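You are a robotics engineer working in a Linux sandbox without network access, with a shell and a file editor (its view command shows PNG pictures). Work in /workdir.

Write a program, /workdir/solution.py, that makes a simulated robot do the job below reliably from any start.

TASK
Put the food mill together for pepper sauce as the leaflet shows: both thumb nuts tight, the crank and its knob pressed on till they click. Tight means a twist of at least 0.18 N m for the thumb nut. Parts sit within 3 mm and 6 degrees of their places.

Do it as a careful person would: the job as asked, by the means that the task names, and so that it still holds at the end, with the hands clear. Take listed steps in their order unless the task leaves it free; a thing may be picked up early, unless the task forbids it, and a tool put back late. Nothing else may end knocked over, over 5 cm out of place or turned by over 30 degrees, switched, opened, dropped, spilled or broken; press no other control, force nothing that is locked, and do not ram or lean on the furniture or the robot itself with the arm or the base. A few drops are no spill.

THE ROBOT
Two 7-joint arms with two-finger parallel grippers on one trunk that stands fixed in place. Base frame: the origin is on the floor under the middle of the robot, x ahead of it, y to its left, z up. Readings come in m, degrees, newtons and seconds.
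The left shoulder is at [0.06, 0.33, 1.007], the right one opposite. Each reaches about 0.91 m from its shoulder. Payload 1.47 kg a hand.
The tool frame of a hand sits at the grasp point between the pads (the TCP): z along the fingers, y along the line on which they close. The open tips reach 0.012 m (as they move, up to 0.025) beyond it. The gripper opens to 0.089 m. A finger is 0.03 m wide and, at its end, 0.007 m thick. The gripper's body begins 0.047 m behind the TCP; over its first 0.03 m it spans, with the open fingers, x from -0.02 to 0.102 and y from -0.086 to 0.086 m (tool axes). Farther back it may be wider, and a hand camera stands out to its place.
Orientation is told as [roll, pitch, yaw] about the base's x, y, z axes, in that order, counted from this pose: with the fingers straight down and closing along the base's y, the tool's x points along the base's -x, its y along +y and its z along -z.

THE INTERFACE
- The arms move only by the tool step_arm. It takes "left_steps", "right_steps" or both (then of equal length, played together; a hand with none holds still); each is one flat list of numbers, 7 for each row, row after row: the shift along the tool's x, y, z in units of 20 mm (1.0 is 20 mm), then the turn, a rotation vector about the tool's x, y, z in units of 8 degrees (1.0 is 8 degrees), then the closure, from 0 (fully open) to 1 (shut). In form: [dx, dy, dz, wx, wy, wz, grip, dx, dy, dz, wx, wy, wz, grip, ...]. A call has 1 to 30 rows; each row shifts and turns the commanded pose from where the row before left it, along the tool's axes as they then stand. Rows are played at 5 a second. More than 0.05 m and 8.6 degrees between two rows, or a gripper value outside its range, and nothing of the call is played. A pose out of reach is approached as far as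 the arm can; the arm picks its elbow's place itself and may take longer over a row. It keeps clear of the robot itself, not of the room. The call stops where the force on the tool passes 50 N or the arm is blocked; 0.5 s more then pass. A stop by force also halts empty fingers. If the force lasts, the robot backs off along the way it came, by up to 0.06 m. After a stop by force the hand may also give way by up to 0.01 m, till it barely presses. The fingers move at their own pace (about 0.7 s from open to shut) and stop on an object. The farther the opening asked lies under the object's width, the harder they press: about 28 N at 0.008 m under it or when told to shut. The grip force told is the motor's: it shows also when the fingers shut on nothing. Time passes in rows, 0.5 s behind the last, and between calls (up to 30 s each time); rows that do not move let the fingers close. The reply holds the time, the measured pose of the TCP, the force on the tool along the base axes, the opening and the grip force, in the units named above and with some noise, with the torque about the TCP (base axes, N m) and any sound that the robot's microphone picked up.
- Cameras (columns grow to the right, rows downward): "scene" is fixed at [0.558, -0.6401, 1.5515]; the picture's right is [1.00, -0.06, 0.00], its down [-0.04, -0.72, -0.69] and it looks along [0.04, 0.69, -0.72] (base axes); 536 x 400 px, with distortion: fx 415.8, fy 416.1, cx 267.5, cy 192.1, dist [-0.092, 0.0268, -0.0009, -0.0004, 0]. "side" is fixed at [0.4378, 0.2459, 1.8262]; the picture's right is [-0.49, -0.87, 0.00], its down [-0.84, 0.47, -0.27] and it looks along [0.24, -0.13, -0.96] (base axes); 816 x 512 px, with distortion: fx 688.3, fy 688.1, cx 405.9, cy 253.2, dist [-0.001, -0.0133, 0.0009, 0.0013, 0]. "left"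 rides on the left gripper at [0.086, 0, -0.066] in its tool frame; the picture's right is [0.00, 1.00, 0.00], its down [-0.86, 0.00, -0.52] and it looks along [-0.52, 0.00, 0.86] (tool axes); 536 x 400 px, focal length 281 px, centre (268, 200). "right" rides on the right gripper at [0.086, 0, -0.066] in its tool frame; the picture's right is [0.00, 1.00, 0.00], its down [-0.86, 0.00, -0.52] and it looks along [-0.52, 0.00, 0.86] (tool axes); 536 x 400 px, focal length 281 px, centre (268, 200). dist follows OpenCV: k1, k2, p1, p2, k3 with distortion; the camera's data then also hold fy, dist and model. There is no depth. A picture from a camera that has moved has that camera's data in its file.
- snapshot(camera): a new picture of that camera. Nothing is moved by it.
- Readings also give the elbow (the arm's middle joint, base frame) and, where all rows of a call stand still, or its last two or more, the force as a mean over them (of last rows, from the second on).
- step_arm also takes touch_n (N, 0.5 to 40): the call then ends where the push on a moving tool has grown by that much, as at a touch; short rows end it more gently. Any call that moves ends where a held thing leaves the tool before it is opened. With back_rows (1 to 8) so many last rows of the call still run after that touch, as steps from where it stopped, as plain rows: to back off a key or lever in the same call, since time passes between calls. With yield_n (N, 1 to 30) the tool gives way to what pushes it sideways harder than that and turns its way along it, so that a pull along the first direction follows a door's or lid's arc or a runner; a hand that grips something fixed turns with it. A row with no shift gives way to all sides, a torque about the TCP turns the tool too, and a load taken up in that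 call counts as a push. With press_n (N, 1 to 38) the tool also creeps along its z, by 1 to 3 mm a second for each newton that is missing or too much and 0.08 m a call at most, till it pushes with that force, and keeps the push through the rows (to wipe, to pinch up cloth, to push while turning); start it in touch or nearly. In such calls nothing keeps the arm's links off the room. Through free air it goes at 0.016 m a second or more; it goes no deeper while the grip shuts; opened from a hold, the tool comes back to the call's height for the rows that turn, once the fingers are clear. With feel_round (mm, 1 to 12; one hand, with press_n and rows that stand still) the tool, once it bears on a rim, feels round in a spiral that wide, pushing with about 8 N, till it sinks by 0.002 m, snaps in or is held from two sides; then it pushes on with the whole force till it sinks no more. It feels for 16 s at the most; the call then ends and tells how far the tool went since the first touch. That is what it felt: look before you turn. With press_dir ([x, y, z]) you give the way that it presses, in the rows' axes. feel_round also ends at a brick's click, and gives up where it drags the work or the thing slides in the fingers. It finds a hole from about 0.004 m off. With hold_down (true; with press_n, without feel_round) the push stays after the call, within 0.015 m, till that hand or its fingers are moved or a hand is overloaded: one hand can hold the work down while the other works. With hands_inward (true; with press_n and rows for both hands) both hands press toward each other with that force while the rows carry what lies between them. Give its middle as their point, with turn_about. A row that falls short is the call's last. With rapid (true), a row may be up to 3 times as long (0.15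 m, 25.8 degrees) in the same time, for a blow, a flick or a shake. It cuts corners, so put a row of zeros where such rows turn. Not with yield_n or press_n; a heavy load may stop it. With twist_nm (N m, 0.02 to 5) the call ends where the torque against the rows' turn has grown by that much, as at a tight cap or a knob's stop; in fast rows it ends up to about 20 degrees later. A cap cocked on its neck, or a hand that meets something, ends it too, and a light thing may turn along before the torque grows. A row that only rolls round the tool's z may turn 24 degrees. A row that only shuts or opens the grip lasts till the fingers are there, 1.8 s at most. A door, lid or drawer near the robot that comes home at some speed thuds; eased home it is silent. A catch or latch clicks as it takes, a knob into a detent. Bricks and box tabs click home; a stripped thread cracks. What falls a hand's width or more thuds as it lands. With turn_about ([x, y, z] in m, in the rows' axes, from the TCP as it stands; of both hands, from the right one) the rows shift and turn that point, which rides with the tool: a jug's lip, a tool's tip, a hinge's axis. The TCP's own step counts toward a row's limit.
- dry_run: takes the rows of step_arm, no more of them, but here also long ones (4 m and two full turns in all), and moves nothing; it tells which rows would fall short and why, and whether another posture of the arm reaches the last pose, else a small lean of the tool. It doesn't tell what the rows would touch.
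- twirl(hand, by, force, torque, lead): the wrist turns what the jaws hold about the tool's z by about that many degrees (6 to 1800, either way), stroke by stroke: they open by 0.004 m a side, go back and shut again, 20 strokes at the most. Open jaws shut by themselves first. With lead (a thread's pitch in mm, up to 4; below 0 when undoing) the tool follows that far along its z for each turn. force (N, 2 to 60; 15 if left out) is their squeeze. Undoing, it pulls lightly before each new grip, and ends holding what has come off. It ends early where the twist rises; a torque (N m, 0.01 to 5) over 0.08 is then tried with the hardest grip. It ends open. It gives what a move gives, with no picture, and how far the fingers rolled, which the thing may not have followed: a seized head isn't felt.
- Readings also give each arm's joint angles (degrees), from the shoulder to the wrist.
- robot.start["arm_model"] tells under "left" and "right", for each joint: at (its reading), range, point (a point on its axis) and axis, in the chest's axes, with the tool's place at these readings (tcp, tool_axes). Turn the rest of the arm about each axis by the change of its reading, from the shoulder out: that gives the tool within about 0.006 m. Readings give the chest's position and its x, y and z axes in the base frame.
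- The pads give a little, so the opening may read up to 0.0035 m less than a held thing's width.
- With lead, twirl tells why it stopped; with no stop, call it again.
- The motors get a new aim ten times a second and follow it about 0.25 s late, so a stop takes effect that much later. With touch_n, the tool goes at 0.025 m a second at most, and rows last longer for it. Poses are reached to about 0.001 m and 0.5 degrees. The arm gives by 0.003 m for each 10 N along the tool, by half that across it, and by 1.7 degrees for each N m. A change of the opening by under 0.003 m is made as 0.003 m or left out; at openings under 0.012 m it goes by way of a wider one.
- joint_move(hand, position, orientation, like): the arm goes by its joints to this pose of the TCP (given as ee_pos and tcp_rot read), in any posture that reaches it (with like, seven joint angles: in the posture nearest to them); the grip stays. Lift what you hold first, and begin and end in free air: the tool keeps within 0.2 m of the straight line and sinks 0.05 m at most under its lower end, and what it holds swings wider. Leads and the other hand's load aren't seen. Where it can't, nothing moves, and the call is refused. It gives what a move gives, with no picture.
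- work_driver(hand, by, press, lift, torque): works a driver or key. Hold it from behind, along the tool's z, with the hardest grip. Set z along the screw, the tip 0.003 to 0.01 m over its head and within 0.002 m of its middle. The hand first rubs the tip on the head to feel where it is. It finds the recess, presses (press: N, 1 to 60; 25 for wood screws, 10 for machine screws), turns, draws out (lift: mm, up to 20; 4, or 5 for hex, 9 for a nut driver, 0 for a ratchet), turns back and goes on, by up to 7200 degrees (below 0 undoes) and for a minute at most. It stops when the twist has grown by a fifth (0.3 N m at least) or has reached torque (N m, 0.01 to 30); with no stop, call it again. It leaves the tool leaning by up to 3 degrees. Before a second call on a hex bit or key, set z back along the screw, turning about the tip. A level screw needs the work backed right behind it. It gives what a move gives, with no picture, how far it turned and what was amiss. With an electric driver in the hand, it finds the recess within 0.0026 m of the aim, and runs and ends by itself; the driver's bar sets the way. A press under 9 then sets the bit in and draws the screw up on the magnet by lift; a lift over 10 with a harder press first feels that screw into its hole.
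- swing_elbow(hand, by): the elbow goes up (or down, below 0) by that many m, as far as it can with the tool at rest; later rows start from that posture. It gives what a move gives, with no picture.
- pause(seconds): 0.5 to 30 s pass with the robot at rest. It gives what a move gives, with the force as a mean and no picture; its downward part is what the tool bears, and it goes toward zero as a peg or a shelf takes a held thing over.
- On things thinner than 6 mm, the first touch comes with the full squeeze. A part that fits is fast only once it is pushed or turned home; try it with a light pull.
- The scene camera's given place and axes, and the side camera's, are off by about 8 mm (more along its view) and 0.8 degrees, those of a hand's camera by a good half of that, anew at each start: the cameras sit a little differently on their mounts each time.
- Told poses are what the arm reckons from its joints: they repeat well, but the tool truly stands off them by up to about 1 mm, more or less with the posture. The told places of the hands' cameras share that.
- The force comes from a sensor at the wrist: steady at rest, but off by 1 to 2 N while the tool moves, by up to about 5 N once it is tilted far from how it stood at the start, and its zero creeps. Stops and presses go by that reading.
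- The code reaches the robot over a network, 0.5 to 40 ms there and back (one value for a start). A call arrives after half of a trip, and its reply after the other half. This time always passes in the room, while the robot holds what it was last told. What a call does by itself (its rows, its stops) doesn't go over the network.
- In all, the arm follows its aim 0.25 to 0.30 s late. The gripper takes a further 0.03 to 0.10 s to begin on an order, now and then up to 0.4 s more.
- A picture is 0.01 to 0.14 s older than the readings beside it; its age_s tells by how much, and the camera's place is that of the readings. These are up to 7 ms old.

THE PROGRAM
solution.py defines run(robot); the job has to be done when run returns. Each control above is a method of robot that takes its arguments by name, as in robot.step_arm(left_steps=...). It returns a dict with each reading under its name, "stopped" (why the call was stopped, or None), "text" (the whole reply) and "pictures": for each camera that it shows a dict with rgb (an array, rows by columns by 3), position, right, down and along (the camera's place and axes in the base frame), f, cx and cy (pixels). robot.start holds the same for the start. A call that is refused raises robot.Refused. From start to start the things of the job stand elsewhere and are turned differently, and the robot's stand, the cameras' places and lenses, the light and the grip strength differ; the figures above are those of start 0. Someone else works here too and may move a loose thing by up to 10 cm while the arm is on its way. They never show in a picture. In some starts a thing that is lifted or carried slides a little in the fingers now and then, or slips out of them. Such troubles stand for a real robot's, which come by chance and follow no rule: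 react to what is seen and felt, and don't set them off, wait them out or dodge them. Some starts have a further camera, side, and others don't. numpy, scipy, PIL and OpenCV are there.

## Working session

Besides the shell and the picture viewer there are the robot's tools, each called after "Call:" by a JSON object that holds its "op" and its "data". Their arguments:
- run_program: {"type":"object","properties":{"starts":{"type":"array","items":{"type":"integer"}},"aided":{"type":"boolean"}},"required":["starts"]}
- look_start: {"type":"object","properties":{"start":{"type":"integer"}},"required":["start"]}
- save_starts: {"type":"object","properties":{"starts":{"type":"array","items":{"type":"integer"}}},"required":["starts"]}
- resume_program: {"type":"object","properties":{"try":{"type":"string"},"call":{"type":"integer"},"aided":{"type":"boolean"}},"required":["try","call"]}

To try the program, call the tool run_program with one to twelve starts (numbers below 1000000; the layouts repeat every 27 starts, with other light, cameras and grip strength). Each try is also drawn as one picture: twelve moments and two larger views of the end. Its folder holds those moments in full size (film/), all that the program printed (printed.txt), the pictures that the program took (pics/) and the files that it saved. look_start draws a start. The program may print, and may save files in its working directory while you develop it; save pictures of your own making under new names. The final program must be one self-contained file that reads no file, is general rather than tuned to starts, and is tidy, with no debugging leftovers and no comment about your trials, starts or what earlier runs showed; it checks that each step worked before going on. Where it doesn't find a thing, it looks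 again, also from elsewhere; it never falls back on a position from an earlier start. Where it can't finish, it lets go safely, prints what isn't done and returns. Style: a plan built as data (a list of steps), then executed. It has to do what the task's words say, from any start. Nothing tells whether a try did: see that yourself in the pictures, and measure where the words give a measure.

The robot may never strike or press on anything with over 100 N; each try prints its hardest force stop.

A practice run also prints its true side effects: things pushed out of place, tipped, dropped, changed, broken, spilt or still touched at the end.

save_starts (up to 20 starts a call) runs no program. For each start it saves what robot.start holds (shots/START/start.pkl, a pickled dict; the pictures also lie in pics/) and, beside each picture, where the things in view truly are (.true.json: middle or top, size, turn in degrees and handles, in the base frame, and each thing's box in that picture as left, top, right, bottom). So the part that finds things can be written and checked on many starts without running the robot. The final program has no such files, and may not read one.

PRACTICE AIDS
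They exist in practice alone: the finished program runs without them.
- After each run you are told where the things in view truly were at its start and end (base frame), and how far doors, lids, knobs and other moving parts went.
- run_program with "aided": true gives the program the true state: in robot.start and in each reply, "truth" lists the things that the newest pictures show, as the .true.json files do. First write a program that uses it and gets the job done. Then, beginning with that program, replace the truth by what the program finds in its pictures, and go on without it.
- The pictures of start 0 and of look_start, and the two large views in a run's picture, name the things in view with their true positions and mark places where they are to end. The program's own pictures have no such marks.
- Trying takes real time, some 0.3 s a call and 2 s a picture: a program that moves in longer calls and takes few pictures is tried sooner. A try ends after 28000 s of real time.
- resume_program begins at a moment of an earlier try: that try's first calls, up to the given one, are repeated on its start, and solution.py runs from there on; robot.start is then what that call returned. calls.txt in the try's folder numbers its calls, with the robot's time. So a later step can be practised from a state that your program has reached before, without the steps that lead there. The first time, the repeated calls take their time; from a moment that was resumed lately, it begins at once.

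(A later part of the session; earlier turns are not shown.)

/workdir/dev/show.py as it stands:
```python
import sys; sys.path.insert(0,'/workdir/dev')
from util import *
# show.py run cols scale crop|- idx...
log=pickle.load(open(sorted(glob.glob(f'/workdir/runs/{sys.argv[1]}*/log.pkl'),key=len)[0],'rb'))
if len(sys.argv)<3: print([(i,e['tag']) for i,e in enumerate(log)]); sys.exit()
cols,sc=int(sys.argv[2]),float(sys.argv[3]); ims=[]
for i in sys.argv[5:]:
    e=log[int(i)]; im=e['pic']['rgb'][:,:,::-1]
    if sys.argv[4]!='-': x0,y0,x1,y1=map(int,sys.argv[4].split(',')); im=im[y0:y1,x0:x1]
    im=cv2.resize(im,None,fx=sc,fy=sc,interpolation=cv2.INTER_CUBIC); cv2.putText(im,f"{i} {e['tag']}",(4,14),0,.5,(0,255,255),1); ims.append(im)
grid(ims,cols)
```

Call:
{"op": "run_program", "data": {"starts": [54,55,56,57,58,59,60,61,62,63,64,65], "aided": true}}

```text
start 54: the program ran to its end; ended at 597 s after 349 calls; force stops 0; side effects: none; picture: runs/028_start54/film.png
truly, at the start (base frame, m): food mill bowl middle [0.733, 0.098, 0.815], turned -92.0 degrees; sieve disc middle [0.586, 0.292, 0.751], turned 176.0 degrees; mill paddle middle [0.76, 0.335, 0.799], turned -60.0 degrees; spacer sleeve middle [0.573, 0.391, 0.751], turned 155.0 degrees; cross bar middle [0.63, -0.05, 0.748], turned -2.0 degrees; thumb nut middle [0.554, -0.109, 0.748], turned 179.0 degrees; thumb nut middle [0.63, -0.272, 0.748], turned 161.0 degrees; mill crank middle [0.648, -0.139, 0.751], turned -65.0 degrees; crank knob middle [0.767, -0.129, 0.759], turned -169.0 degrees
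truly, at the end (base frame, m): food mill bowl middle [0.729, 0.101, 0.815], turned -95.0 degrees; sieve disc middle [0.68, 0.106, 0.811], turned 173.0 degrees; mill paddle middle [0.681, 0.105, 0.861], turned -94.0 degrees; spacer sleeve middle [0.681, 0.105, 0.858], turned 152.0 degrees; cross bar middle [0.68, 0.105, 0.879], turned -95.0 degrees; thumb nut middle [0.688, 0.201, 0.889], turned -152.0 degrees; thumb nut middle [0.671, 0.01, 0.889], turned 150.0 degrees; mill crank middle [0.678, 0.075, 0.915], turned -94.0 degrees; crank knob middle [0.676, 0.041, 0.929], turned -169.0 degrees; gift box left front ear middle [0.57, -0.551, 0.741], turned to -0.0 degrees (shut 90.0, open 0.0); rubber bung middle [0.618, 0.549, 0.753], turned 180.0 degrees; gift box left inner wall middle [0.649, -0.479, 0.741], turned to -0.0 degrees (shut 90.0, open 0.0); gift box left wall top middle [0.649, -0.51, 0.741], turned to -0.0 degrees (shut 90.0, open 0.0); gift box left outer wall middle [0.649, -0.541, 0.741], turned to -0.0 degrees (shut 90.0, open 0.0); jar lid middle [0.598, 0.659, 0.757], turned 180.0 degrees; airlock cap middle [0.713, 0.564, 0.748], turned 180.0 degrees
truly, parts that move: gift box left front ear turns from 90 (shut) to 0 (open) degrees: -0 at the start, -0 to -0 on the way, -0 at the end; gift box left inner wall turns from 90 (shut) to 0 (open) degrees: -0 at the start, -0 to -0 on the way, -0 at the end; gift box left wall top turns from 90 (shut) to 0 (open) degrees: -0 at the start, -0 to -0 on the way, -0 at the end; gift box left outer wall turns from 90 (shut) to 0 (open) degrees: -0 at the start, -0 to -0 on the way, -0 at the end; gift box front wall turns from 90 (shut) to 0 (open) degrees: 0 at the start, 0 to 0 on the way, 0 at the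 end; gift box left back ear turns from 90 (shut) to 0 (open) degrees: 0 at the start, 0 to 0 on the way, 0 at the end; gift box left lid wing turns from 90 (shut) to 0 (open) degrees: 0 at the start, 0 to 0 on the way, 0 at the end
597 The food mill is put together. cpu 68s

start 55: the program ran to its end; ended at 900 s after 509 calls; force stops 0; side effects: none; picture: runs/028_start55/film.png
truly, at the start (base frame, m): food mill bowl middle [0.737, 0.095, 0.815], turned -89.0 degrees; sieve disc middle [0.587, 0.281, 0.751], turned 172.0 degrees; mill paddle middle [0.775, 0.315, 0.799], turned -115.0 degrees; spacer sleeve middle [0.673, 0.405, 0.751], turned -147.0 degrees; cross bar middle [0.665, -0.081, 0.748], turned -2.0 degrees; thumb nut middle [0.686, -0.211, 0.748], turned -180.0 degrees; thumb nut middle [0.624, -0.204, 0.748], turned -158.0 degrees; mill crank middle [0.742, -0.217, 0.751], turned -69.0 degrees; crank knob middle [0.651, -0.13, 0.759], turned -178.0 degrees
truly, at the end (base frame, m): food mill bowl middle [0.735, 0.092, 0.815], turned -91.0 degrees; sieve disc middle [0.687, 0.093, 0.811], turned 123.0 degrees; mill paddle middle [0.686, 0.093, 0.861], turned -91.0 degrees; spacer sleeve middle [0.687, 0.093, 0.858], turned -141.0 degrees; cross bar middle [0.686, 0.093, 0.879], turned -91.0 degrees; thumb nut middle [0.684, -0.004, 0.889], turned -59.0 degrees; thumb nut middle [0.687, 0.188, 0.889], turned 137.0 degrees; mill crank middle [0.686, 0.062, 0.915], turned -91.0 degrees; crank knob middle [0.685, 0.029, 0.929], turned 147.0 degrees; rubber bung middle [0.618, 0.549, 0.753], turned 180.0 degrees; gift box left front ear middle [0.57, -0.551, 0.741], turned to -0.0 degrees (shut 90.0, open 0.0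); gift box left inner wall middle [0.649, -0.479, 0.741], turned to -0.0 degrees (shut 90.0, open 0.0); gift box left wall top middle [0.649, -0.51, 0.741], turned to -0.0 degrees (shut 90.0, open 0.0); gift box left outer wall middle [0.649, -0.541, 0.741], turned to -0.0 degrees (shut 90.0, open 0.0); jar lid middle [0.598, 0.659, 0.757], turned 180.0 degrees; airlock cap middle [0.713, 0.564, 0.748], turned 180.0 degrees
truly, parts that move: gift box left front ear turns from 90 (shut) to 0 (open) degrees: -0 at the start, -0 to -0 on the way, -0 at the end; gift box left inner wall turns from 90 (shut) to 0 (open) degrees: -0 at the start, -0 to -0 on the way, -0 at the end; gift box left wall top turns from 90 (shut) to 0 (open) degrees: -0 at the start, -0 to -0 on the way, -0 at the end; gift box left outer wall turns from 90 (shut) to 0 (open) degrees: -0 at the start, -0 to -0 on the way, -0 at the end; gift box front wall turns from 90 (shut) to 0 (open) degrees: 0 at the start, 0 to 0 on the way, 0 at the end; gift box left back ear turns from 90 (shut) to 0 (open) degrees: 0 at the start, 0 to 0 on the way, 0 at the end; gift box left lid wing turns from 90 (shut) to 0 (open) degrees: 0 at the start, 0 to 0 on the way, 0 at the end
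81 trouble: the bowl isn't where it was
216 trouble: the left nut slipped out of the fingers
490 trouble: the right nut slipped out of the fingers
542 trouble: the right nut slipped out of the fingers
548 trouble: the left arm doesn't reach its aim
900 The food mill is put together. cpu 136s

start 56: the program ran to its end; ended at 519 s after 333 calls; force stops 0; side effects: none; picture: runs/028_start56/film.png
truly, at the start (base frame, m): food mill bowl middle [0.709, 0.099, 0.815], turned -91.0 degrees; sieve disc middle [0.598, 0.288, 0.751], turned 169.0 degrees; mill paddle middle [0.772, 0.312, 0.799], turned -66.0 degrees; spacer sleeve middle [0.697, 0.413, 0.751], turned -170.0 degrees; cross bar middle [0.667, -0.058, 0.748], turned 2.0 degrees; thumb nut middle [0.547, -0.125, 0.748], turned 158.0 degrees; thumb nut middle [0.633, -0.172, 0.748], turned -164.0 degrees; mill crank middle [0.728, -0.225, 0.751], turned -124.0 degrees; crank knob middle [0.711, -0.132, 0.759], turned 159.0 degrees
truly, at the end (base frame, m): food mill bowl middle [0.709, 0.091, 0.815], turned -93.0 degrees; sieve disc middle [0.661, 0.094, 0.811], turned 168.0 degrees; mill paddle middle [0.661, 0.093, 0.861], turned -95.0 degrees; spacer sleeve middle [0.662, 0.093, 0.858], turned -172.0 degrees; cross bar middle [0.66, 0.094, 0.879], turned 87.0 degrees; thumb nut middle [0.664, 0.189, 0.889], turned -173.0 degrees; thumb nut middle [0.655, -0.003, 0.889], turned -155.0 degrees; mill crank middle [0.659, 0.063, 0.915], turned -94.0 degrees; crank knob middle [0.657, 0.03, 0.929], turned 157.0 degrees; gift box left front ear middle [0.57, -0.551, 0.741], turned to -0.0 degrees (shut 90.0, open 0.0); rubber bung middle [0.618, 0.549, 0.753], turned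 180.0 degrees; gift box left inner wall middle [0.649, -0.479, 0.741], turned to -0.0 degrees (shut 90.0, open 0.0); gift box left wall top middle [0.649, -0.51, 0.741], turned to -0.0 degrees (shut 90.0, open 0.0); gift box left outer wall middle [0.649, -0.541, 0.741], turned to -0.0 degrees (shut 90.0, open 0.0); jar lid middle [0.598, 0.659, 0.757], turned 180.0 degrees; airlock cap middle [0.713, 0.564, 0.748], turned 180.0 degrees
truly, parts that move: gift box left front ear turns from 90 (shut) to 0 (open) degrees: -0 at the start, -0 to -0 on the way, -0 at the end; gift box left inner wall turns from 90 (shut) to 0 (open) degrees: -0 at the start, -0 to -0 on the way, -0 at the end; gift box left wall top turns from 90 (shut) to 0 (open) degrees: -0 at the start, -0 to -0 on the way, -0 at the end; gift box left outer wall turns from 90 (shut) to 0 (open) degrees: -0 at the start, -0 to -0 on the way, -0 at the end; gift box front wall turns from 90 (shut) to 0 (open) degrees: 0 at the start, 0 to 0 on the way, 0 at the end; gift box left back ear turns from 90 (shut) to 0 (open) degrees: 0 at the start, 0 to 0 on the way, 0 at the end; gift box left lid wing turns from 90 (shut) to 0 (open) degrees: 0 at the start, 0 to 0 on the way, 0 at the end
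519 The food mill is put together. cpu 67s

start 57: the program ran to its end; ended at 621 s after 392 calls; force stops 0; side effects: none; picture: runs/028_start57/film.png
truly, at the start (base frame, m): food mill bowl middle [0.742, 0.098, 0.815], turned -88.0 degrees; sieve disc middle [0.57, 0.299, 0.751], turned -178.0 degrees; mill paddle middle [0.763, 0.324, 0.799], turned -61.0 degrees; spacer sleeve middle [0.666, 0.33, 0.751], turned 173.0 degrees; cross bar middle [0.64, -0.064, 0.748], turned 6.0 degrees; thumb nut middle [0.558, -0.146, 0.748], turned -162.0 degrees; thumb nut middle [0.662, -0.221, 0.748], turned 178.0 degrees; mill crank middle [0.61, -0.176, 0.751], turned -90.0 degrees; crank knob middle [0.707, -0.168, 0.759], turned -171.0 degrees
truly, at the end (base frame, m): food mill bowl middle [0.72, 0.09, 0.815], turned -98.0 degrees; sieve disc middle [0.672, 0.096, 0.811], turned 173.0 degrees; mill paddle middle [0.672, 0.096, 0.861], turned -97.0 degrees; spacer sleeve middle [0.673, 0.095, 0.858], turned 163.0 degrees; cross bar middle [0.672, 0.096, 0.879], turned -98.0 degrees; thumb nut middle [0.685, 0.192, 0.889], turned -171.0 degrees; thumb nut middle [0.658, 0.002, 0.889], turned 170.0 degrees; mill crank middle [0.668, 0.065, 0.915], turned -98.0 degrees; crank knob middle [0.663, 0.032, 0.929], turned -172.0 degrees; gift box left front ear middle [0.57, -0.551, 0.741], turned to -0.0 degrees (shut 90.0, open 0.0); rubber bung middle [0.618, 0.549, 0.753], turned 180.0 degrees; gift box left inner wall middle [0.649, -0.479, 0.741], turned to -0.0 degrees (shut 90.0, open 0.0); gift box left wall top middle [0.649, -0.51, 0.741], turned to -0.0 degrees (shut 90.0, open 0.0); gift box left outer wall middle [0.649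, -0.541, 0.741], turned to -0.0 degrees (shut 90.0, open 0.0); jar lid middle [0.598, 0.659, 0.757], turned 180.0 degrees; airlock cap middle [0.713, 0.564, 0.748], turned 180.0 degrees
truly, parts that move: gift box left front ear turns from 90 (shut) to 0 (open) degrees: -0 at the start, -0 to -0 on the way, -0 at the end; gift box left inner wall turns from 90 (shut) to 0 (open) degrees: -0 at the start, -0 to -0 on the way, -0 at the end; gift box left wall top turns from 90 (shut) to 0 (open) degrees: -0 at the start, -0 to -0 on the way, -0 at the end; gift box left outer wall turns from 90 (shut) to 0 (open) degrees: -0 at the start, -0 to -0 on the way, -0 at the end; gift box front wall turns from 90 (shut) to 0 (open) degrees: 0 at the start, 0 to 0 on the way, 0 at the end; gift box left back ear turns from 90 (shut) to 0 (open) degrees: 0 at the start, 0 to 0 on the way, 0 at the end; gift box left lid wing turns from 90 (shut) to 0 (open) degrees: 0 at the start, 0 to 0 on the way, 0 at the end
509 trouble: the fingers didn't get hold of the right nut
621 The food mill is put together. cpu 69s

start 58: the program ran to its end; ended at 520 s after 334 calls; force stops 0; side effects: none; picture: runs/028_start58/film.png
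truly, at the start (base frame, m): food mill bowl middle [0.705, 0.099, 0.815], turned -95.0 degrees; sieve disc middle [0.575, 0.291, 0.751], turned -178.0 degrees; mill paddle middle [0.812, 0.302, 0.799], turned -99.0 degrees; spacer sleeve middle [0.66, 0.332, 0.751], turned -163.0 degrees; cross bar middle [0.688, -0.076, 0.748], turned 7.0 degrees; thumb nut middle [0.54, -0.079, 0.748], turned -157.0 degrees; thumb nut middle [0.586, -0.151, 0.748], turned 147.0 degrees; mill crank middle [0.767, -0.21, 0.751], turned -88.0 degrees; crank knob middle [0.665, -0.15, 0.759], turned -160.0 degrees
truly, at the end (base frame, m): food mill bowl middle [0.705, 0.098, 0.815], turned -102.0 degrees; sieve disc middle [0.658, 0.108, 0.811], turned 176.0 degrees; mill paddle middle [0.659, 0.108, 0.861], turned -100.0 degrees; spacer sleeve middle [0.659, 0.108, 0.858], turned -169.0 degrees; cross bar middle [0.658, 0.109, 0.879], turned 78.0 degrees; thumb nut middle [0.676, 0.202, 0.889], turned -129.0 degrees; thumb nut middle [0.638, 0.014, 0.889], turned 116.0 degrees; mill crank middle [0.653, 0.078, 0.915], turned -101.0 degrees; crank knob middle [0.646, 0.046, 0.929], turned -158.0 degrees; gift box left front ear middle [0.57, -0.551, 0.741], turned to -0.0 degrees (shut 90.0, open 0.0); rubber bung middle [0.618, 0.549, 0.753], turned 180.0 degrees; gift box left inner wall middle [0.649, -0.479, 0.741], turned to -0.0 degrees (shut 90.0, open 0.0); gift box left wall top middle [0.649, -0.51, 0.741], turned to -0.0 degrees (shut 90.0, open 0.0); gift box left outer wall middle [0.649, -0.541, 0.741], turned to -0.0 degrees (shut 90.0, open 0.0); jar lid middle [0.598, 0.659, 0.757], turned 180.0 degrees; airlock cap middle [0.713, 0.564, 0.748], turned 180.0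 degrees
truly, parts that move: gift box left front ear turns from 90 (shut) to 0 (open) degrees: -0 at the start, -0 to -0 on the way, -0 at the end; gift box left inner wall turns from 90 (shut) to 0 (open) degrees: -0 at the start, -0 to -0 on the way, -0 at the end; gift box left wall top turns from 90 (shut) to 0 (open) degrees: -0 at the start, -0 to -0 on the way, -0 at the end; gift box left outer wall turns from 90 (shut) to 0 (open) degrees: -0 at the start, -0 to -0 on the way, -0 at the end; gift box front wall turns from 90 (shut) to 0 (open) degrees: 0 at the start, 0 to 0 on the way, 0 at the end; gift box left back ear turns from 90 (shut) to 0 (open) degrees: 0 at the start, 0 to 0 on the way, 0 at the end; gift box left lid wing turns from 90 (shut) to 0 (open) degrees: 0 at the start, 0 to 0 on the way, 0 at the end
520 The food mill is put together. cpu 66s

start 59: the program ran to its end; ended at 670 s after 415 calls; force stops 0; side effects: none; picture: runs/028_start59/film.png
truly, at the start (base frame, m): food mill bowl middle [0.721, 0.091, 0.815], turned -86.0 degrees; sieve disc middle [0.612, 0.294, 0.751], turned -177.0 degrees; mill paddle middle [0.746, 0.32, 0.799], turned -106.0 degrees; spacer sleeve middle [0.686, 0.409, 0.751], turned 146.0 degrees; cross bar middle [0.689, -0.063, 0.748], turned -3.0 degrees; thumb nut middle [0.558, -0.143, 0.748], turned -151.0 degrees; thumb nut middle [0.578, -0.238, 0.748], turned 168.0 degrees; mill crank middle [0.652, -0.206, 0.751], turned -81.0 degrees; crank knob middle [0.823, -0.173, 0.759], turned -177.0 degrees; jar lid middle [0.598, 0.659, 0.757], turned 180.0 degrees; rubber bung middle [0.618, 0.549, 0.753], turned 180.0 degrees
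truly, at the end (base frame, m): food mill bowl middle [0.721, 0.091, 0.815], turned -85.0 degrees; sieve disc middle [0.672, 0.086, 0.811], turned -175.0 degrees; mill paddle middle [0.672, 0.085, 0.861], turned -84.0 degrees; spacer sleeve middle [0.672, 0.085, 0.858], turned 148.0 degrees; cross bar middle [0.672, 0.086, 0.879], turned -85.0 degrees; thumb nut middle [0.663, 0.182, 0.889], turned -118.0 degrees; thumb nut middle [0.68, -0.009, 0.889], turned -177.0 degrees; mill crank middle [0.675, 0.054, 0.915], turned -85.0 degrees; crank knob middle [0.678, 0.021, 0.929], turned 180.0 degrees; gift box left front ear middle [0.57, -0.551, 0.741], turned to -0.0 degrees (shut 90.0, open 0.0); rubber bung middle [0.618, 0.549, 0.753], turned 180.0 degrees; gift box left inner wall middle [0.649, -0.479, 0.741], turned to -0.0 degrees (shut 90.0, open 0.0); gift box left wall top middle [0.649, -0.51, 0.741], turned to -0.0 degrees (shut 90.0, open 0.0); gift box left outer wall middle [0.649, -0.541, 0.741], turned to -0.0 degrees (shut 90.0, open 0.0); jar lid middle [0.598, 0.659, 0.757], turned 180.0 degrees; airlock cap middle [0.713, 0.564, 0.748], turned 180.0 degrees
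truly, parts that move: gift box left front ear turns from 90 (shut) to 0 (open) degrees: -0 at the start, -0 to -0 on the way, -0 at the end; gift box left inner wall turns from 90 (shut) to 0 (open) degrees: -0 at the start, -0 to -0 on the way, -0 at the end; gift box left wall top turns from 90 (shut) to 0 (open) degrees: -0 at the start, -0 to -0 on the way, -0 at the end; gift box left outer wall turns from 90 (shut) to 0 (open) degrees: -0 at the start, -0 to -0 on the way, -0 at the end; gift box front wall turns from 90 (shut) to 0 (open) degrees: 0 at the start, 0 to 0 on the way, 0 at the end; gift box left back ear turns from 90 (shut) to 0 (open) degrees: 0 at the start, 0 to 0 on the way, 0 at the end; gift box left lid wing turns from 90 (shut) to 0 (open) degrees: 0 at the start, 0 to 0 on the way, 0 at the end
570 trouble: the knob doesn't go down onto its seat
610 trouble: the knob doesn't go down onto its seat
670 The food mill is put together. cpu 75s

start 60: the program ran to its end; ended at 571 s after 352 calls; force stops 0; side effects: none; picture: runs/028_start60/film.png
truly, at the start (base frame, m): food mill bowl middle [0.695, 0.097, 0.815], turned -97.0 degrees; sieve disc middle [0.595, 0.294, 0.751], turned 180.0 degrees; mill paddle middle [0.814, 0.318, 0.799], turned -114.0 degrees; spacer sleeve middle [0.574, 0.382, 0.751], turned 164.0 degrees; cross bar middle [0.673, -0.068, 0.748], turned 6.0 degrees; thumb nut middle [0.624, -0.184, 0.748], turned -158.0 degrees; thumb nut middle [0.578, -0.246, 0.748], turned 152.0 degrees; mill crank middle [0.75, -0.219, 0.751], turned -125.0 degrees; crank knob middle [0.718, -0.129, 0.759], turned 164.0 degrees
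truly, at the end (base frame, m): food mill bowl middle [0.696, 0.098, 0.815], turned -97.0 degrees; sieve disc middle [0.647, 0.104, 0.811], turned -180.0 degrees; mill paddle middle [0.646, 0.104, 0.861], turned -97.0 degrees; spacer sleeve middle [0.647, 0.104, 0.858], turned 164.0 degrees; cross bar middle [0.647, 0.104, 0.879], turned 83.0 degrees; thumb nut middle [0.658, 0.199, 0.889], turned -136.0 degrees; thumb nut middle [0.635, 0.009, 0.889], turned 167.0 degrees; mill crank middle [0.642, 0.074, 0.915], turned -97.0 degrees; crank knob middle [0.638, 0.041, 0.929], turned 163.0 degrees; gift box left front ear middle [0.57, -0.551, 0.741], turned to -0.0 degrees (shut 90.0, open 0.0); rubber bung middle [0.618, 0.549, 0.753], turned 180.0 degrees; gift box left inner wall middle [0.649, -0.479, 0.741], turned to -0.0 degrees (shut 90.0, open 0.0); gift box left wall top middle [0.649, -0.51, 0.741], turned to -0.0 degrees (shut 90.0, open 0.0); gift box left outer wall middle [0.649, -0.541, 0.741], turned to -0.0 degrees (shut 90.0, open 0.0); jar lid middle [0.598, 0.659, 0.757], turned 180.0 degrees; airlock cap middle [0.713, 0.564, 0.748], turned 180.0 degrees
truly, parts that move: gift box left front ear turns from 90 (shut) to 0 (open) degrees: -0 at the start, -0 to -0 on the way, -0 at the end; gift box left inner wall turns from 90 (shut) to 0 (open) degrees: -0 at the start, -0 to -0 on the way, -0 at the end; gift box left wall top turns from 90 (shut) to 0 (open) degrees: -0 at the start, -0 to -0 on the way, -0 at the end; gift box left outer wall turns from 90 (shut) to 0 (open) degrees: -0 at the start, -0 to -0 on the way, -0 at the end; gift box front wall turns from 90 (shut) to 0 (open) degrees: 0 at the start, 0 to 0 on the way, 0 at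 the end; gift box left back ear turns from 90 (shut) to 0 (open) degrees: 0 at the start, 0 to 0 on the way, 0 at the end; gift box left lid wing turns from 90 (shut) to 0 (open) degrees: 0 at the start, 0 to 0 on the way, 0 at the end
181 trouble: the left nut isn't where it was
571 The food mill is put together. cpu 78s

start 61: the program ran to its end; ended at 655 s after 405 calls; force stops 0; side effects: none; picture: runs/028_start61/film.png
truly, at the start (base frame, m): food mill bowl middle [0.766, 0.11, 0.815], turned -88.0 degrees; sieve disc middle [0.572, 0.298, 0.751], turned 172.0 degrees; mill paddle middle [0.754, 0.318, 0.799], turned -117.0 degrees; spacer sleeve middle [0.638, 0.411, 0.751], turned 154.0 degrees; cross bar middle [0.676, -0.077, 0.748], turned 6.0 degrees; thumb nut middle [0.562, -0.007, 0.748], turned 170.0 degrees; thumb nut middle [0.678, -0.242, 0.748], turned -174.0 degrees; mill crank middle [0.641, -0.162, 0.751], turned -112.0 degrees; crank knob middle [0.746, -0.141, 0.759], turned -165.0 degrees
truly, at the end (base frame, m): food mill bowl middle [0.758, 0.105, 0.815], turned -87.0 degrees; sieve disc middle [0.71, 0.102, 0.811], turned 174.0 degrees; mill paddle middle [0.71, 0.103, 0.861], turned -85.0 degrees; spacer sleeve middle [0.711, 0.102, 0.858], turned 141.0 degrees; cross bar middle [0.71, 0.102, 0.879], turned -87.0 degrees; thumb nut middle [0.704, 0.198, 0.889], turned -175.0 degrees; thumb nut middle [0.714, 0.006, 0.889], turned 171.0 degrees; mill crank middle [0.712, 0.072, 0.915], turned -86.0 degrees; crank knob middle [0.714, 0.039, 0.929], turned -150.0 degrees; gift box left front ear middle [0.57, -0.551, 0.741], turned to -0.0 degrees (shut 90.0, open 0.0); rubber bung middle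 [0.618, 0.549, 0.753], turned 180.0 degrees; gift box left inner wall middle [0.649, -0.479, 0.741], turned to -0.0 degrees (shut 90.0, open 0.0); gift box left wall top middle [0.649, -0.51, 0.741], turned to -0.0 degrees (shut 90.0, open 0.0); gift box left outer wall middle [0.649, -0.541, 0.741], turned to -0.0 degrees (shut 90.0, open 0.0); jar lid middle [0.598, 0.659, 0.757], turned 180.0 degrees; airlock cap middle [0.713, 0.564, 0.748], turned 180.0 degrees
truly, parts that move: gift box left front ear turns from 90 (shut) to 0 (open) degrees: -0 at the start, -0 to -0 on the way, -0 at the end; gift box left inner wall turns from 90 (shut) to 0 (open) degrees: -0 at the start, -0 to -0 on the way, -0 at the end; gift box left wall top turns from 90 (shut) to 0 (open) degrees: -0 at the start, -0 to -0 on the way, -0 at the end; gift box left outer wall turns from 90 (shut) to 0 (open) degrees: -0 at the start, -0 to -0 on the way, -0 at the end; gift box front wall turns from 90 (shut) to 0 (open) degrees: 0 at the start, 0 to 0 on the way, 0 at the end; gift box left back ear turns from 90 (shut) to 0 (open) degrees: 0 at the start, 0 to 0 on the way, 0 at the end; gift box left lid wing turns from 90 (shut) to 0 (open) degrees: 0 at the start, 0 to 0 on the way, 0 at the end
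91 trouble: the paddle slipped out of the fingers
655 The food mill is put together. cpu 80s

start 62: the program ran to its end; ended at 556 s after 344 calls; force stops 0; side effects: none; picture: runs/028_start62/film.png
truly, at the start (base frame, m): food mill bowl middle [0.691, 0.083, 0.815], turned -88.0 degrees; sieve disc middle [0.588, 0.283, 0.751], turned 178.0 degrees; mill paddle middle [0.77, 0.317, 0.799], turned -92.0 degrees; spacer sleeve middle [0.681, 0.289, 0.751], turned -159.0 degrees; cross bar middle [0.711, -0.079, 0.748], turned 1.0 degrees; thumb nut middle [0.609, -0.127, 0.748], turned 176.0 degrees; thumb nut middle [0.578, -0.212, 0.748], turned 175.0 degrees; mill crank middle [0.648, -0.2, 0.751], turned -72.0 degrees; crank knob middle [0.722, -0.188, 0.759], turned -153.0 degrees; jar lid middle [0.598, 0.659, 0.757], turned 180.0 degrees
truly, at the end (base frame, m): food mill bowl middle [0.689, 0.086, 0.815], turned -88.0 degrees; sieve disc middle [0.641, 0.085, 0.811], turned -155.0 degrees; mill paddle middle [0.641, 0.085, 0.861], turned -88.0 degrees; spacer sleeve middle [0.641, 0.085, 0.858], turned -158.0 degrees; cross bar middle [0.641, 0.086, 0.879], turned 92.0 degrees; thumb nut middle [0.638, 0.181, 0.889], turned -153.0 degrees; thumb nut middle [0.643, -0.011, 0.889], turned -169.0 degrees; mill crank middle [0.642, 0.055, 0.915], turned -88.0 degrees; crank knob middle [0.644, 0.021, 0.929], turned -153.0 degrees; rubber bung middle [0.618, 0.549, 0.753], turned 180.0 degrees; gift box left front ear middle [0.57, -0.551, 0.741], turned to -0.0 degrees (shut 90.0, open 0.0); gift box left inner wall middle [0.649, -0.479, 0.741], turned to -0.0 degrees (shut 90.0, open 0.0); gift box left wall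 top middle [0.649, -0.51, 0.741], turned to -0.0 degrees (shut 90.0, open 0.0); gift box left outer wall middle [0.649, -0.541, 0.741], turned to -0.0 degrees (shut 90.0, open 0.0); jar lid middle [0.598, 0.659, 0.757], turned 180.0 degrees; airlock cap middle [0.713, 0.564, 0.748], turned 180.0 degrees
truly, parts that move: gift box left front ear turns from 90 (shut) to 0 (open) degrees: -0 at the start, -0 to -0 on the way, -0 at the end; gift box left inner wall turns from 90 (shut) to 0 (open) degrees: -0 at the start, -0 to -0 on the way, -0 at the end; gift box left wall top turns from 90 (shut) to 0 (open) degrees: -0 at the start, -0 to -0 on the way, -0 at the end; gift box left outer wall turns from 90 (shut) to 0 (open) degrees: -0 at the start, -0 to -0 on the way, -0 at the end; gift box front wall turns from 90 (shut) to 0 (open) degrees: 0 at the start, 0 to 0 on the way, 0 at the end; gift box left back ear turns from 90 (shut) to 0 (open) degrees: 0 at the start, 0 to 0 on the way, 0 at the end; gift box left lid wing turns from 90 (shut) to 0 (open) degrees: 0 at the start, 0 to 0 on the way, 0 at the end
59 trouble: the sieve disc isn't where it was
556 The food mill is put together. cpu 68s

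start 63: the program ran to its end; ended at 664 s after 384 calls; force stops 0; side effects: none; picture: runs/028_start63/film.png
truly, at the start (base frame, m): food mill bowl middle [0.734, 0.104, 0.815], turned -92.0 degrees; sieve disc middle [0.595, 0.294, 0.751], turned 180.0 degrees; mill paddle middle [0.75, 0.308, 0.799], turned -62.0 degrees; spacer sleeve middle [0.641, 0.41, 0.751], turned 150.0 degrees; cross bar middle [0.72, -0.064, 0.748], turned -6.0 degrees; thumb nut middle [0.542, -0.005, 0.748], turned 175.0 degrees; thumb nut middle [0.533, -0.109, 0.748], turned 177.0 degrees; mill crank middle [0.665, -0.218, 0.751], turned -81.0 degrees; crank knob middle [0.734, -0.158, 0.759], turned -165.0 degrees
truly, at the end (base frame, m): food mill bowl middle [0.729, 0.103, 0.815], turned -90.0 degrees; sieve disc middle [0.681, 0.103, 0.811], turned 176.0 degrees; mill paddle middle [0.681, 0.104, 0.861], turned -91.0 degrees; spacer sleeve middle [0.681, 0.103, 0.858], turned 137.0 degrees; cross bar middle [0.681, 0.103, 0.879], turned 90.0 degrees; thumb nut middle [0.68, 0.199, 0.889], turned 161.0 degrees; thumb nut middle [0.68, 0.007, 0.889], turned 177.0 degrees; mill crank middle [0.68, 0.073, 0.915], turned -91.0 degrees; crank knob middle [0.679, 0.04, 0.929], turned -166.0 degrees; rubber bung middle [0.618, 0.549, 0.753], turned 180.0 degrees; gift box left front ear middle [0.57, -0.551, 0.741], turned to -0.0 degrees (shut 90.0, open 0.0); gift box left inner wall middle [0.649, -0.479, 0.741], turned to -0.0 degrees (shut 90.0, open 0.0); gift box left wall top middle [0.649, -0.51, 0.741], turned to -0.0 degrees (shut 90.0, open 0.0); gift box left outer wall middle [0.649, -0.541, 0.741], turned to -0.0 degrees (shut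 90.0, open 0.0); jar lid middle [0.598, 0.659, 0.757], turned 180.0 degrees; airlock cap middle [0.713, 0.564, 0.748], turned 180.0 degrees
truly, parts that move: gift box left front ear turns from 90 (shut) to 0 (open) degrees: -0 at the start, -0 to -0 on the way, -0 at the end; gift box left inner wall turns from 90 (shut) to 0 (open) degrees: -0 at the start, -0 to -0 on the way, -0 at the end; gift box left wall top turns from 90 (shut) to 0 (open) degrees: -0 at the start, -0 to -0 on the way, -0 at the end; gift box left outer wall turns from 90 (shut) to 0 (open) degrees: -0 at the start, -0 to -0 on the way, -0 at the end; gift box front wall turns from 90 (shut) to 0 (open) degrees: 0 at the start, 0 to 0 on the way, 0 at the end; gift box left back ear turns from 90 (shut) to 0 (open) degrees: 0 at the start, 0 to 0 on the way, 0 at the end
176 trouble: the left nut isn't where it was
664 The food mill is put together. cpu 80s

start 64: the program ran to its end; ended at 610 s after 368 calls; force stops 0; side effects: none; picture: runs/028_start64/film.png
truly, at the start (base frame, m): food mill bowl middle [0.716, 0.09, 0.815], turned -86.0 degrees; sieve disc middle [0.616, 0.288, 0.751], turned 175.0 degrees; mill paddle middle [0.79, 0.314, 0.799], turned -68.0 degrees; spacer sleeve middle [0.694, 0.41, 0.751], turned 149.0 degrees; cross bar middle [0.652, -0.065, 0.748], turned 2.0 degrees; thumb nut middle [0.556, -0.142, 0.748], turned -159.0 degrees; thumb nut middle [0.559, -0.244, 0.748], turned -158.0 degrees; mill crank middle [0.631, -0.166, 0.751], turned -115.0 degrees; crank knob middle [0.718, -0.166, 0.759], turned -145.0 degrees
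truly, at the end (base frame, m): food mill bowl middle [0.714, 0.09, 0.815], turned -83.0 degrees; sieve disc middle [0.666, 0.084, 0.811], turned 178.0 degrees; mill paddle middle [0.666, 0.083, 0.861], turned -83.0 degrees; spacer sleeve middle [0.667, 0.083, 0.858], turned 155.0 degrees; cross bar middle [0.666, 0.083, 0.879], turned -83.0 degrees; thumb nut middle [0.653, 0.179, 0.889], turned -125.0 degrees; thumb nut middle [0.677, -0.012, 0.889], turned -163.0 degrees; mill crank middle [0.669, 0.053, 0.915], turned -83.0 degrees; crank knob middle [0.673, 0.02, 0.929], turned -145.0 degrees; rubber bung middle [0.618, 0.549, 0.753], turned 180.0 degrees; gift box left front ear middle [0.57, -0.551, 0.741], turned to -0.0 degrees (shut 90.0, open 0.0); gift box left inner wall middle [0.649, -0.479, 0.741], turned to -0.0 degrees (shut 90.0, open 0.0); gift box left wall top middle [0.649, -0.51, 0.741], turned to -0.0 degrees (shut 90.0, open 0.0); gift box left outer wall middle [0.649, -0.541, 0.741], turned to -0.0 degrees (shut 90.0, open 0.0); jar lid middle [0.598, 0.659, 0.757], turned 180.0 degrees; airlock cap middle [0.713, 0.564, 0.748], turned 180.0 degrees
truly, parts that move: gift box left front ear turns from 90 (shut) to 0 (open) degrees: -0 at the start, -0 to -0 on the way, -0 at the end; gift box left inner wall turns from 90 (shut) to 0 (open) degrees: -0 at the start, -0 to -0 on the way, -0 at the end; gift box left wall top turns from 90 (shut) to 0 (open) degrees: -0 at the start, -0 to -0 on the way, -0 at the end; gift box left outer wall turns from 90 (shut) to 0 (open) degrees: -0 at the start, -0 to -0 on the way, -0 at the end; gift box front wall turns from 90 (shut) to 0 (open) degrees: 0 at the start, 0 to 0 on the way, 0 at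 the end; gift box left back ear turns from 90 (shut) to 0 (open) degrees: 0 at the start, 0 to 0 on the way, 0 at the end; gift box back wall turns from 90 (shut) to 0 (open) degrees: -0 at the start, -0 to -0 on the way, -0 at the end
112 trouble: the sleeve isn't where it was
610 The food mill is put together. cpu 74s

start 65: the program ran to its end; ended at 680 s after 411 calls; force stops 0; side effects: none; picture: runs/028_start65/film.png
truly, at the start (base frame, m): food mill bowl middle [0.689, 0.095, 0.815], turned -89.0 degrees; sieve disc middle [0.574, 0.326, 0.751], turned 171.0 degrees; mill paddle middle [0.756, 0.324, 0.799], turned -71.0 degrees; spacer sleeve middle [0.668, 0.396, 0.751], turned -175.0 degrees; cross bar middle [0.706, -0.075, 0.748], turned 6.0 degrees; thumb nut middle [0.541, -0.145, 0.748], turned 171.0 degrees; thumb nut middle [0.687, -0.189, 0.748], turned -152.0 degrees; mill crank middle [0.615, -0.191, 0.751], turned -87.0 degrees; crank knob middle [0.755, -0.135, 0.759], turned 168.0 degrees
truly, at the end (base frame, m): food mill bowl middle [0.683, 0.096, 0.815], turned -92.0 degrees; sieve disc middle [0.636, 0.097, 0.811], turned 164.0 degrees; mill paddle middle [0.635, 0.098, 0.861], turned -92.0 degrees; spacer sleeve middle [0.636, 0.098, 0.858], turned -178.0 degrees; cross bar middle [0.635, 0.097, 0.879], turned 88.0 degrees; thumb nut middle [0.637, 0.193, 0.889], turned -159.0 degrees; thumb nut middle [0.632, 0.001, 0.889], turned 69.0 degrees; mill crank middle [0.634, 0.067, 0.915], turned -92.0 degrees; crank knob middle [0.633, 0.034, 0.929], turned 167.0 degrees; gift box left front ear middle [0.57, -0.551, 0.741], turned to -0.0 degrees (shut 90.0, open 0.0); rubber bung middle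 [0.618, 0.549, 0.753], turned 180.0 degrees; gift box left inner wall middle [0.649, -0.479, 0.741], turned to -0.0 degrees (shut 90.0, open 0.0); gift box left wall top middle [0.649, -0.51, 0.741], turned to -0.0 degrees (shut 90.0, open 0.0); gift box left outer wall middle [0.649, -0.541, 0.741], turned to -0.0 degrees (shut 90.0, open 0.0); jar lid middle [0.598, 0.659, 0.757], turned 180.0 degrees; airlock cap middle [0.713, 0.564, 0.748], turned 180.0 degrees
truly, parts that move: gift box left front ear turns from 90 (shut) to 0 (open) degrees: -0 at the start, -0 to -0 on the way, -0 at the end; gift box left inner wall turns from 90 (shut) to 0 (open) degrees: -0 at the start, -0 to -0 on the way, -0 at the end; gift box left wall top turns from 90 (shut) to 0 (open) degrees: -0 at the start, -0 to -0 on the way, -0 at the end; gift box left outer wall turns from 90 (shut) to 0 (open) degrees: -0 at the start, -0 to -0 on the way, -0 at the end; gift box front wall turns from 90 (shut) to 0 (open) degrees: 0 at the start, 0 to 0 on the way, 0 at the end; gift box left back ear turns from 90 (shut) to 0 (open) degrees: 0 at the start, 0 to 0 on the way, 0 at the end
65 trouble: the sieve disc slipped out of the fingers
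344 trouble: the right nut slipped out of the fingers
680 The food mill is put together. cpu 111s
```

```bash
cd /workdir; python3 dev/ev.py 028 | cut -c1-260; echo; awk '/take knob/{p=1} p' runs/028_start59/dbg.txt | grep -v track_mill | cut -c1-150 | head -48
```

```text
028_start54 597 c348 The food mill is put together. | spot:0.83(crank) oose:0.79(knob) held:0.74(t nut) mill:0.64(bowl) tted:0.64(knob)
    past seat l:13 r:60
028_start55 900 c508 The food mill is put together. | spot:0.58(bowl) oose:0.66( disc) held:0.62(t nut) mill:0.62(bowl) tted:0.72(t nut)
    past seat l:15 r:14
028_start56 519 c332 The food mill is put together. | spot:0.85(addle) oose:0.77(crank) held:0.71(t nut) mill:0.52(bowl) tted:0.6(knob)
    past seat l:13 r:15
028_start57 621 c391 The food mill is put together. | spot:0.79(crank) oose:0.76(crank) held:0.68( disc) mill:0.55(bowl) tted:0.65(knob)
    past seat l:15 r:27
028_start58 520 c333 The food mill is put together. | spot:0.72(addle) oose:0.56(crank) held:0.59(s bar) mill:0.46(bowl) tted:0.55(s bar)
    past seat l:15 r:59
028_start59 670 c414 The food mill is put together. | spot:0.87(crank) oose:0.7(knob) held:0.59(crank) mill:0.63(bowl) tted:0.55(knob)
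    past seat l:14 r:17
028_start60 571 c351 The food mill is put together. | spot:0.83(crank) oose:0.7( disc) held:0.7(t nut) mill:0.47(bowl) tted:0.62(knob)
    past seat l:14 r:14
028_start61 655 c404 The food mill is put together. | spot:0.83(crank) oose:0.71(crank) held:0.69(t nut) mill:0.62(bowl) tted:0.62(knob)
    past seat l:13 r:14
028_start62 556 c343 The food mill is put together. | spot:0.78(addle) oose:0.75(crank) held:0.66( disc) mill:0.57(bowl) tted:0.63(knob)
    past seat l:14 r:18
028_start63 664 c383 The food mill is put together. | spot:0.75(crank) oose:0.74( disc) held:0.68( disc) mill:0.59(bowl) tted:0.56(knob)
    past seat l:14 r:16
028_start64 610 c367 The food mill is put together. | spot:0.78(crank) oose:0.7(addle) held:0.71( disc) mill:0.61(bowl) tted:0.63(knob)
    past seat l:14 r:14
028_start65 680 c410 The food mill is put together. | spot:0.68(crank) oose:0.5(t nut) held:0.61(s bar) mill:0.56(bowl) tted:0.53(crank)
    past seat l:15 r:17

539 take knob right tilt30>30 az15>15 from[822 -173 740] to[677 22 910] lean0>0 cost1.1
545   v75 track_loose knob q0.76/1.00 e[1.5 -1.5 0.4] 0.1s
549   c324 r {'touch_n': 6} [820.2 -175.8 778.6] F [0.8 -0.8 0.4] Mz 0.06 w 0.0423 0.1
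555   v76 track_held knob q0.71/0.85 e[2.5 -1.2 4.0] 0.1s
555   v76 track_fitted crank q0.69/0.69 e[1.9 -0.3 0.3] a-0.8 0.1s
557   v77 track_held knob q0.75/0.85 e[2.1 -1.1 4.2] 0.1s
557   v77 track_fitted crank q0.70/0.60 e[2.6 -0.2 0.3] a0.5 0.1s
560   c330 r {'touch_n': 4} [675.6 19.8 949.4] F [0.9 -0.6 0.4] Mz 0.05 w 0.0281 28.6 stopped in row 9 (right hand): touch
560   v78 track_held knob q0.75/0.85 e[2.7 -0.8 3.3] 0.1s
561   v79 track_held knob q0.72/0.85 e[2.3 -1.2 3.7] 0.1s
561   v79 track_fitted crank q0.69/0.64 e[2.6 -0.3 0.3] a0.6 0.1s
564   c334 r {'touch_n': 4} [676.5 19.8 949.5] F [0.7 -0.5 0.4] Mz 0.05 w 0.0281 28.0 stopped in row 9 (right hand): touch
564   v80 track_held knob q0.73/0.85 e[2.4 -0.6 3.5] 0.1s
565   v81 track_held knob q0.73/0.85 e[2.2 -0.9 3.6] 0.1s
565   v81 track_fitted crank q0.73/0.65 e[2.7 -0.4 0.3] a1.0 0.1s
568   c338 r {'touch_n': 4} [676.7 20.0 949.4] F [0.6 -0.3 0.5] Mz 0.03 w 0.0281 27.9 stopped in row 9 (right hand): touch
568   v82 track_held knob q0.74/0.85 e[2.7 -1.3 3.6] 0.1s
570 c340   trouble: the knob doesn't go down onto its seat
576   c343 r {'touch_n': 4} [785.5 -61.7 779.3] F [1.0 -0.9 0.6] Mz 0.07 w 0.0281 28.6 stopped in row 6 (right hand): touch
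578   v83 track_loose knob q0.70/1.00 e[1.5 -1.7 0.4] 0.1s
582 take knob right tilt30>30 az15>15 from[790 -61 740] to[681 21 910] lean0>0 cost1.1
584   v84 track_loose knob q0.73/1.00 e[1.2 -1.6 0.4] 0.1s
588   c353 r {'touch_n': 6} [785.1 -62.0 779.7] F [0.9 -0.7 0.3] Mz 0.05 w 0.0428 0.0
594   v85 track_held knob q0.70/0.85 e[2.2 -0.8 3.3] lean1.0/1 0.1s
594   v85 track_fitted crank q0.68/0.65 e[2.2 -0.3 0.2] a1.7 0.1s
595   v86 track_held knob q0.77/0.85 e[2.3 -0.9 3.4] lean0.6/1 0.1s
595   v86 track_fitted crank q0.73/0.59 e[2.5 -0.4 0.3] a2.1 0.1s
598   c359 r {'touch_n': 4} [676.7 19.0 949.6] F [1.0 -0.7 0.8] Mz 0.07 w 0.0281 27.9 stopped in row 9 (right hand): touch
598   v87 track_held knob q0.74/0.85 e[2.7 -1.0 3.5] 0.1s
599   v88 track_held knob q0.75/0.85 e[3.0 -1.2 3.4] lean0.4/1 0.1s
599   v88 track_fitted crank q0.69/0.60 e[3.0 -1.1 0.3] a1.5 0.1s
602   v89 track_held knob q0.75/0.85 e[2.2 -0.4 3.4] 0.1s
602   v89 track_fitted crank q0.64/0.59 e[3.3 -1.1 0.2] a2.1 0.1s
605   c366 r {'touch_n': 4} [676.6 18.9 949.9] F [1.0 -0.7 0.6] Mz 0.07 w 0.0281 27.6 stopped in row 9 (right hand): touch
605   v90 track_held knob q0.74/0.85 e[2.3 -1.4 3.5] 0.1s
606   v91 track_held knob q0.75/0.85 e[2.6 -0.7 3.4] 0.1s
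606   v91 track_fitted crank q0.73/0.61 e[2.3 -1.1 0.3] a1.4 0.1s
609   c370 r {'touch_n': 4} [677.9 19.2 950.0] F [0.6 -0.7 0.8] Mz 0.08 w 0.0281 27.7 stopped in row 9 (right hand): touch
609   v92 track_held knob q0.75/0.85 e[2.6 -0.8 3.6] 0.1s
610 c372   trouble: the knob doesn't go down onto its seat
617   c375 r {'touch_n': 4} [784.4 -61.8 779.9] F [0.8 -0.9 0.5] Mz 0.09 w 0.0281 27.9 stopped in row 6 (right hand): touch
619   v93 track_loose knob q0.75/1.00 e[1.5 -1.7 0.4] 0.1s
622 take knob right tilt25>25 az30>30 from[789 -61 740] to[683 21 910] lean0>0 cost1.3
625   v94 track_loose knob q0.70/1.00 e[2.5 -1.7 0.4] 0.1s
629   c385 r {'touch_n': 6} [787.3 -62.5 778.6] F [0.6 -0.8 -0.1] Mz 0.06 w 0.0428 0.1
635   v95 track_held knob q0.76/0.88 e[2.5 -1.0 2.6] lean0.3/1 0.1s
635   v95 track_fitted crank q0.63/0.76 e[2.4 -0.8 0.5] a0.4 0.1s
636   v96 track_held knob q0.72/0.88 e[2.2 -0.5 2.6] 0.1s
```

```bash
cd /workdir; awk '/take knob/{p=1} p' runs/028_start59/dbg.txt | grep -v track_mill | cut -c1-150 | sed -n '49,62p'; python3 dev/show.py 028_start59 3 2 150,120,400,360 77 78 82 96 97 98; for f in runs/02[348]_*/dbg.txt; do grep "track_held knob" $f | tail -1 | grep -o 'e\[.*\]' ; done | tr '\n' ' '; cat dev/ev.py
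```

```text
636   v96 track_fitted crank q0.71/0.72 e[2.2 -1.1 0.4] a0.2 0.1s
639   c391 r {'touch_n': 4} [680.7 19.6 948.8] F [0.5 -0.8 1.1] Mz 0.07 w 0.0284 28.3 stopped in row 8 (right hand): touch
639   v97 track_held knob q0.72/0.87 e[2.2 -0.5 2.7] lean0.2/1 0.1s
642   v98 track_fitted knob q0.55/1.00 e[1.9 -1.6 -0.3] 0.0s
642 c395 done: put the knob on the crank
644   v99 track_fitted knob q0.67/1.00 e[1.2 -0.8 -0.2] 0.0s
647   c399 r {'touch_n': 3} [684.2 24.3 978.6] F [0.6 -1.4 0.9] Mz 0.08 w 0.0 20.9 stopped in row 8 (right hand): touch
649   c400 r {'press_n': 10} [684.6 24.0 978.1] F [0.3 -1.5 9.3] Mz 0.07 w 0.0 21.5
650   c401 r {'press_n': 17} [685.2 23.7 976.9] F [-0.5 -2.9 15.3] Mz 0.13 w 0.0 22.3 heard: snap
652 c403 done: press the knob till it clicks
655   v100 track_fitted knob q0.55/1.00 e[1.9 -1.9 -0.8] 0.0s
660   c408 r {'touch_n': 6} [681.3 20.2 946.6] F [0.8 -0.9 0.2] Mz 0.04 w 0.0423 0.0
665   v101 track_fitted knob q0.58/1.00 e[1.4 -1.2 -0.7] 0.0s
665 c413 done: see that the crank lies along the bar
e[0.6 0.6 -0.6] e[-0.1 0.4 -1.1] e[0.8 -1.2 -0.2] e[0.1 -0.4 -1.4] e[1.6 -1.6 -1.0] e[1.1 0.6 -1.1] e[0.6 -0.4 0.0] e[0.7 0.7 -0.1] e[1.1 0.3 -1.3] e[1.6 -0.5 -1.1] e[0.7 0.8 -1.2] e[1.3 -0.8 1.1] e[1.3 0.1 1.3] e[1.9 0.1 1.3] e[1.0 1.2 1.4] e[1.7 1.2 0.9] e[1.0 0.7 0.6] e[0.8 -0.2 1.0] e[2.2 0.5 0.8] e[0.9 1.2 2.2] e[1.0 -0.1 1.7] e[2.3 0.1 1.7] e[1.0 -0.2 1.1] e[1.3 -0.5 1.1] e[1.4 1.0 0.9] e[0.8 0.5 1.4] e[0.7 1.5 0.9] e[0.6 0.3 0.9] e[2.2 -0.5 2.7] e[1.7 0.7 1.6] e[0.9 1.2 2.0] e[2.0 0.0 2.0] e[2.4 0.4 1.3] e[0.7 0.1 1.1] e[1.4 -0.0 1.5] """summary of aided debug runs: python3 dev/ev.py 016"""
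import sys,glob,pickle,re,numpy as np
for f in sorted(glob.glob(f'/workdir/runs/{sys.argv[1]}*')):
    L=open(f+'/dbg.txt').read().split('\n'); out=[]
    q={}
    for l in L:
        m=re.search(r'v\d+ (track\w+|spot) (.*) q([-\d.]+)/',l)
        if m and float(m[3])>=.4: q.setdefault(m[1],[]).append((float(m[3]),m[2]))
    print(f.split('/')[-1],L[-2][:40],'|',' '.join(f"{k[-4:]}:{min(v)[0]}({min(v)[1][-5:]})" for k,v in q.items()))
    try: a,e=pickle.load(open(f+'/end.pkl','rb'))
    except Exception: continue
    log=pickle.load(open(f+'/log.pkl','rb'))
    # nut turn relative to the bowl between first sitting on the stud and the end
    for nm in('left nut','right nut'):
        first=last=None
        for v in log:
            p=v['parts'][nm][0]; T=v['truth'] or []
            b=[t for t in T if t['name']=='food mill bowl']; n=[t for t in T if t['name']=='thumb nut' and p is not None and np.linalg.norm(p[:3,3]+[0,0,.008]-t['centre'])<.006]
            if b and n and .88<n[0]['centre'][2]<.8965:
                last=n[0]['yaw']-b[0]['yaw']
                if first is None: first=last
        if first is not None: out.append(f"{nm[0]}:{(first-last+45+180)%360-180:.0f}")
    print('    past seat',*out)
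```

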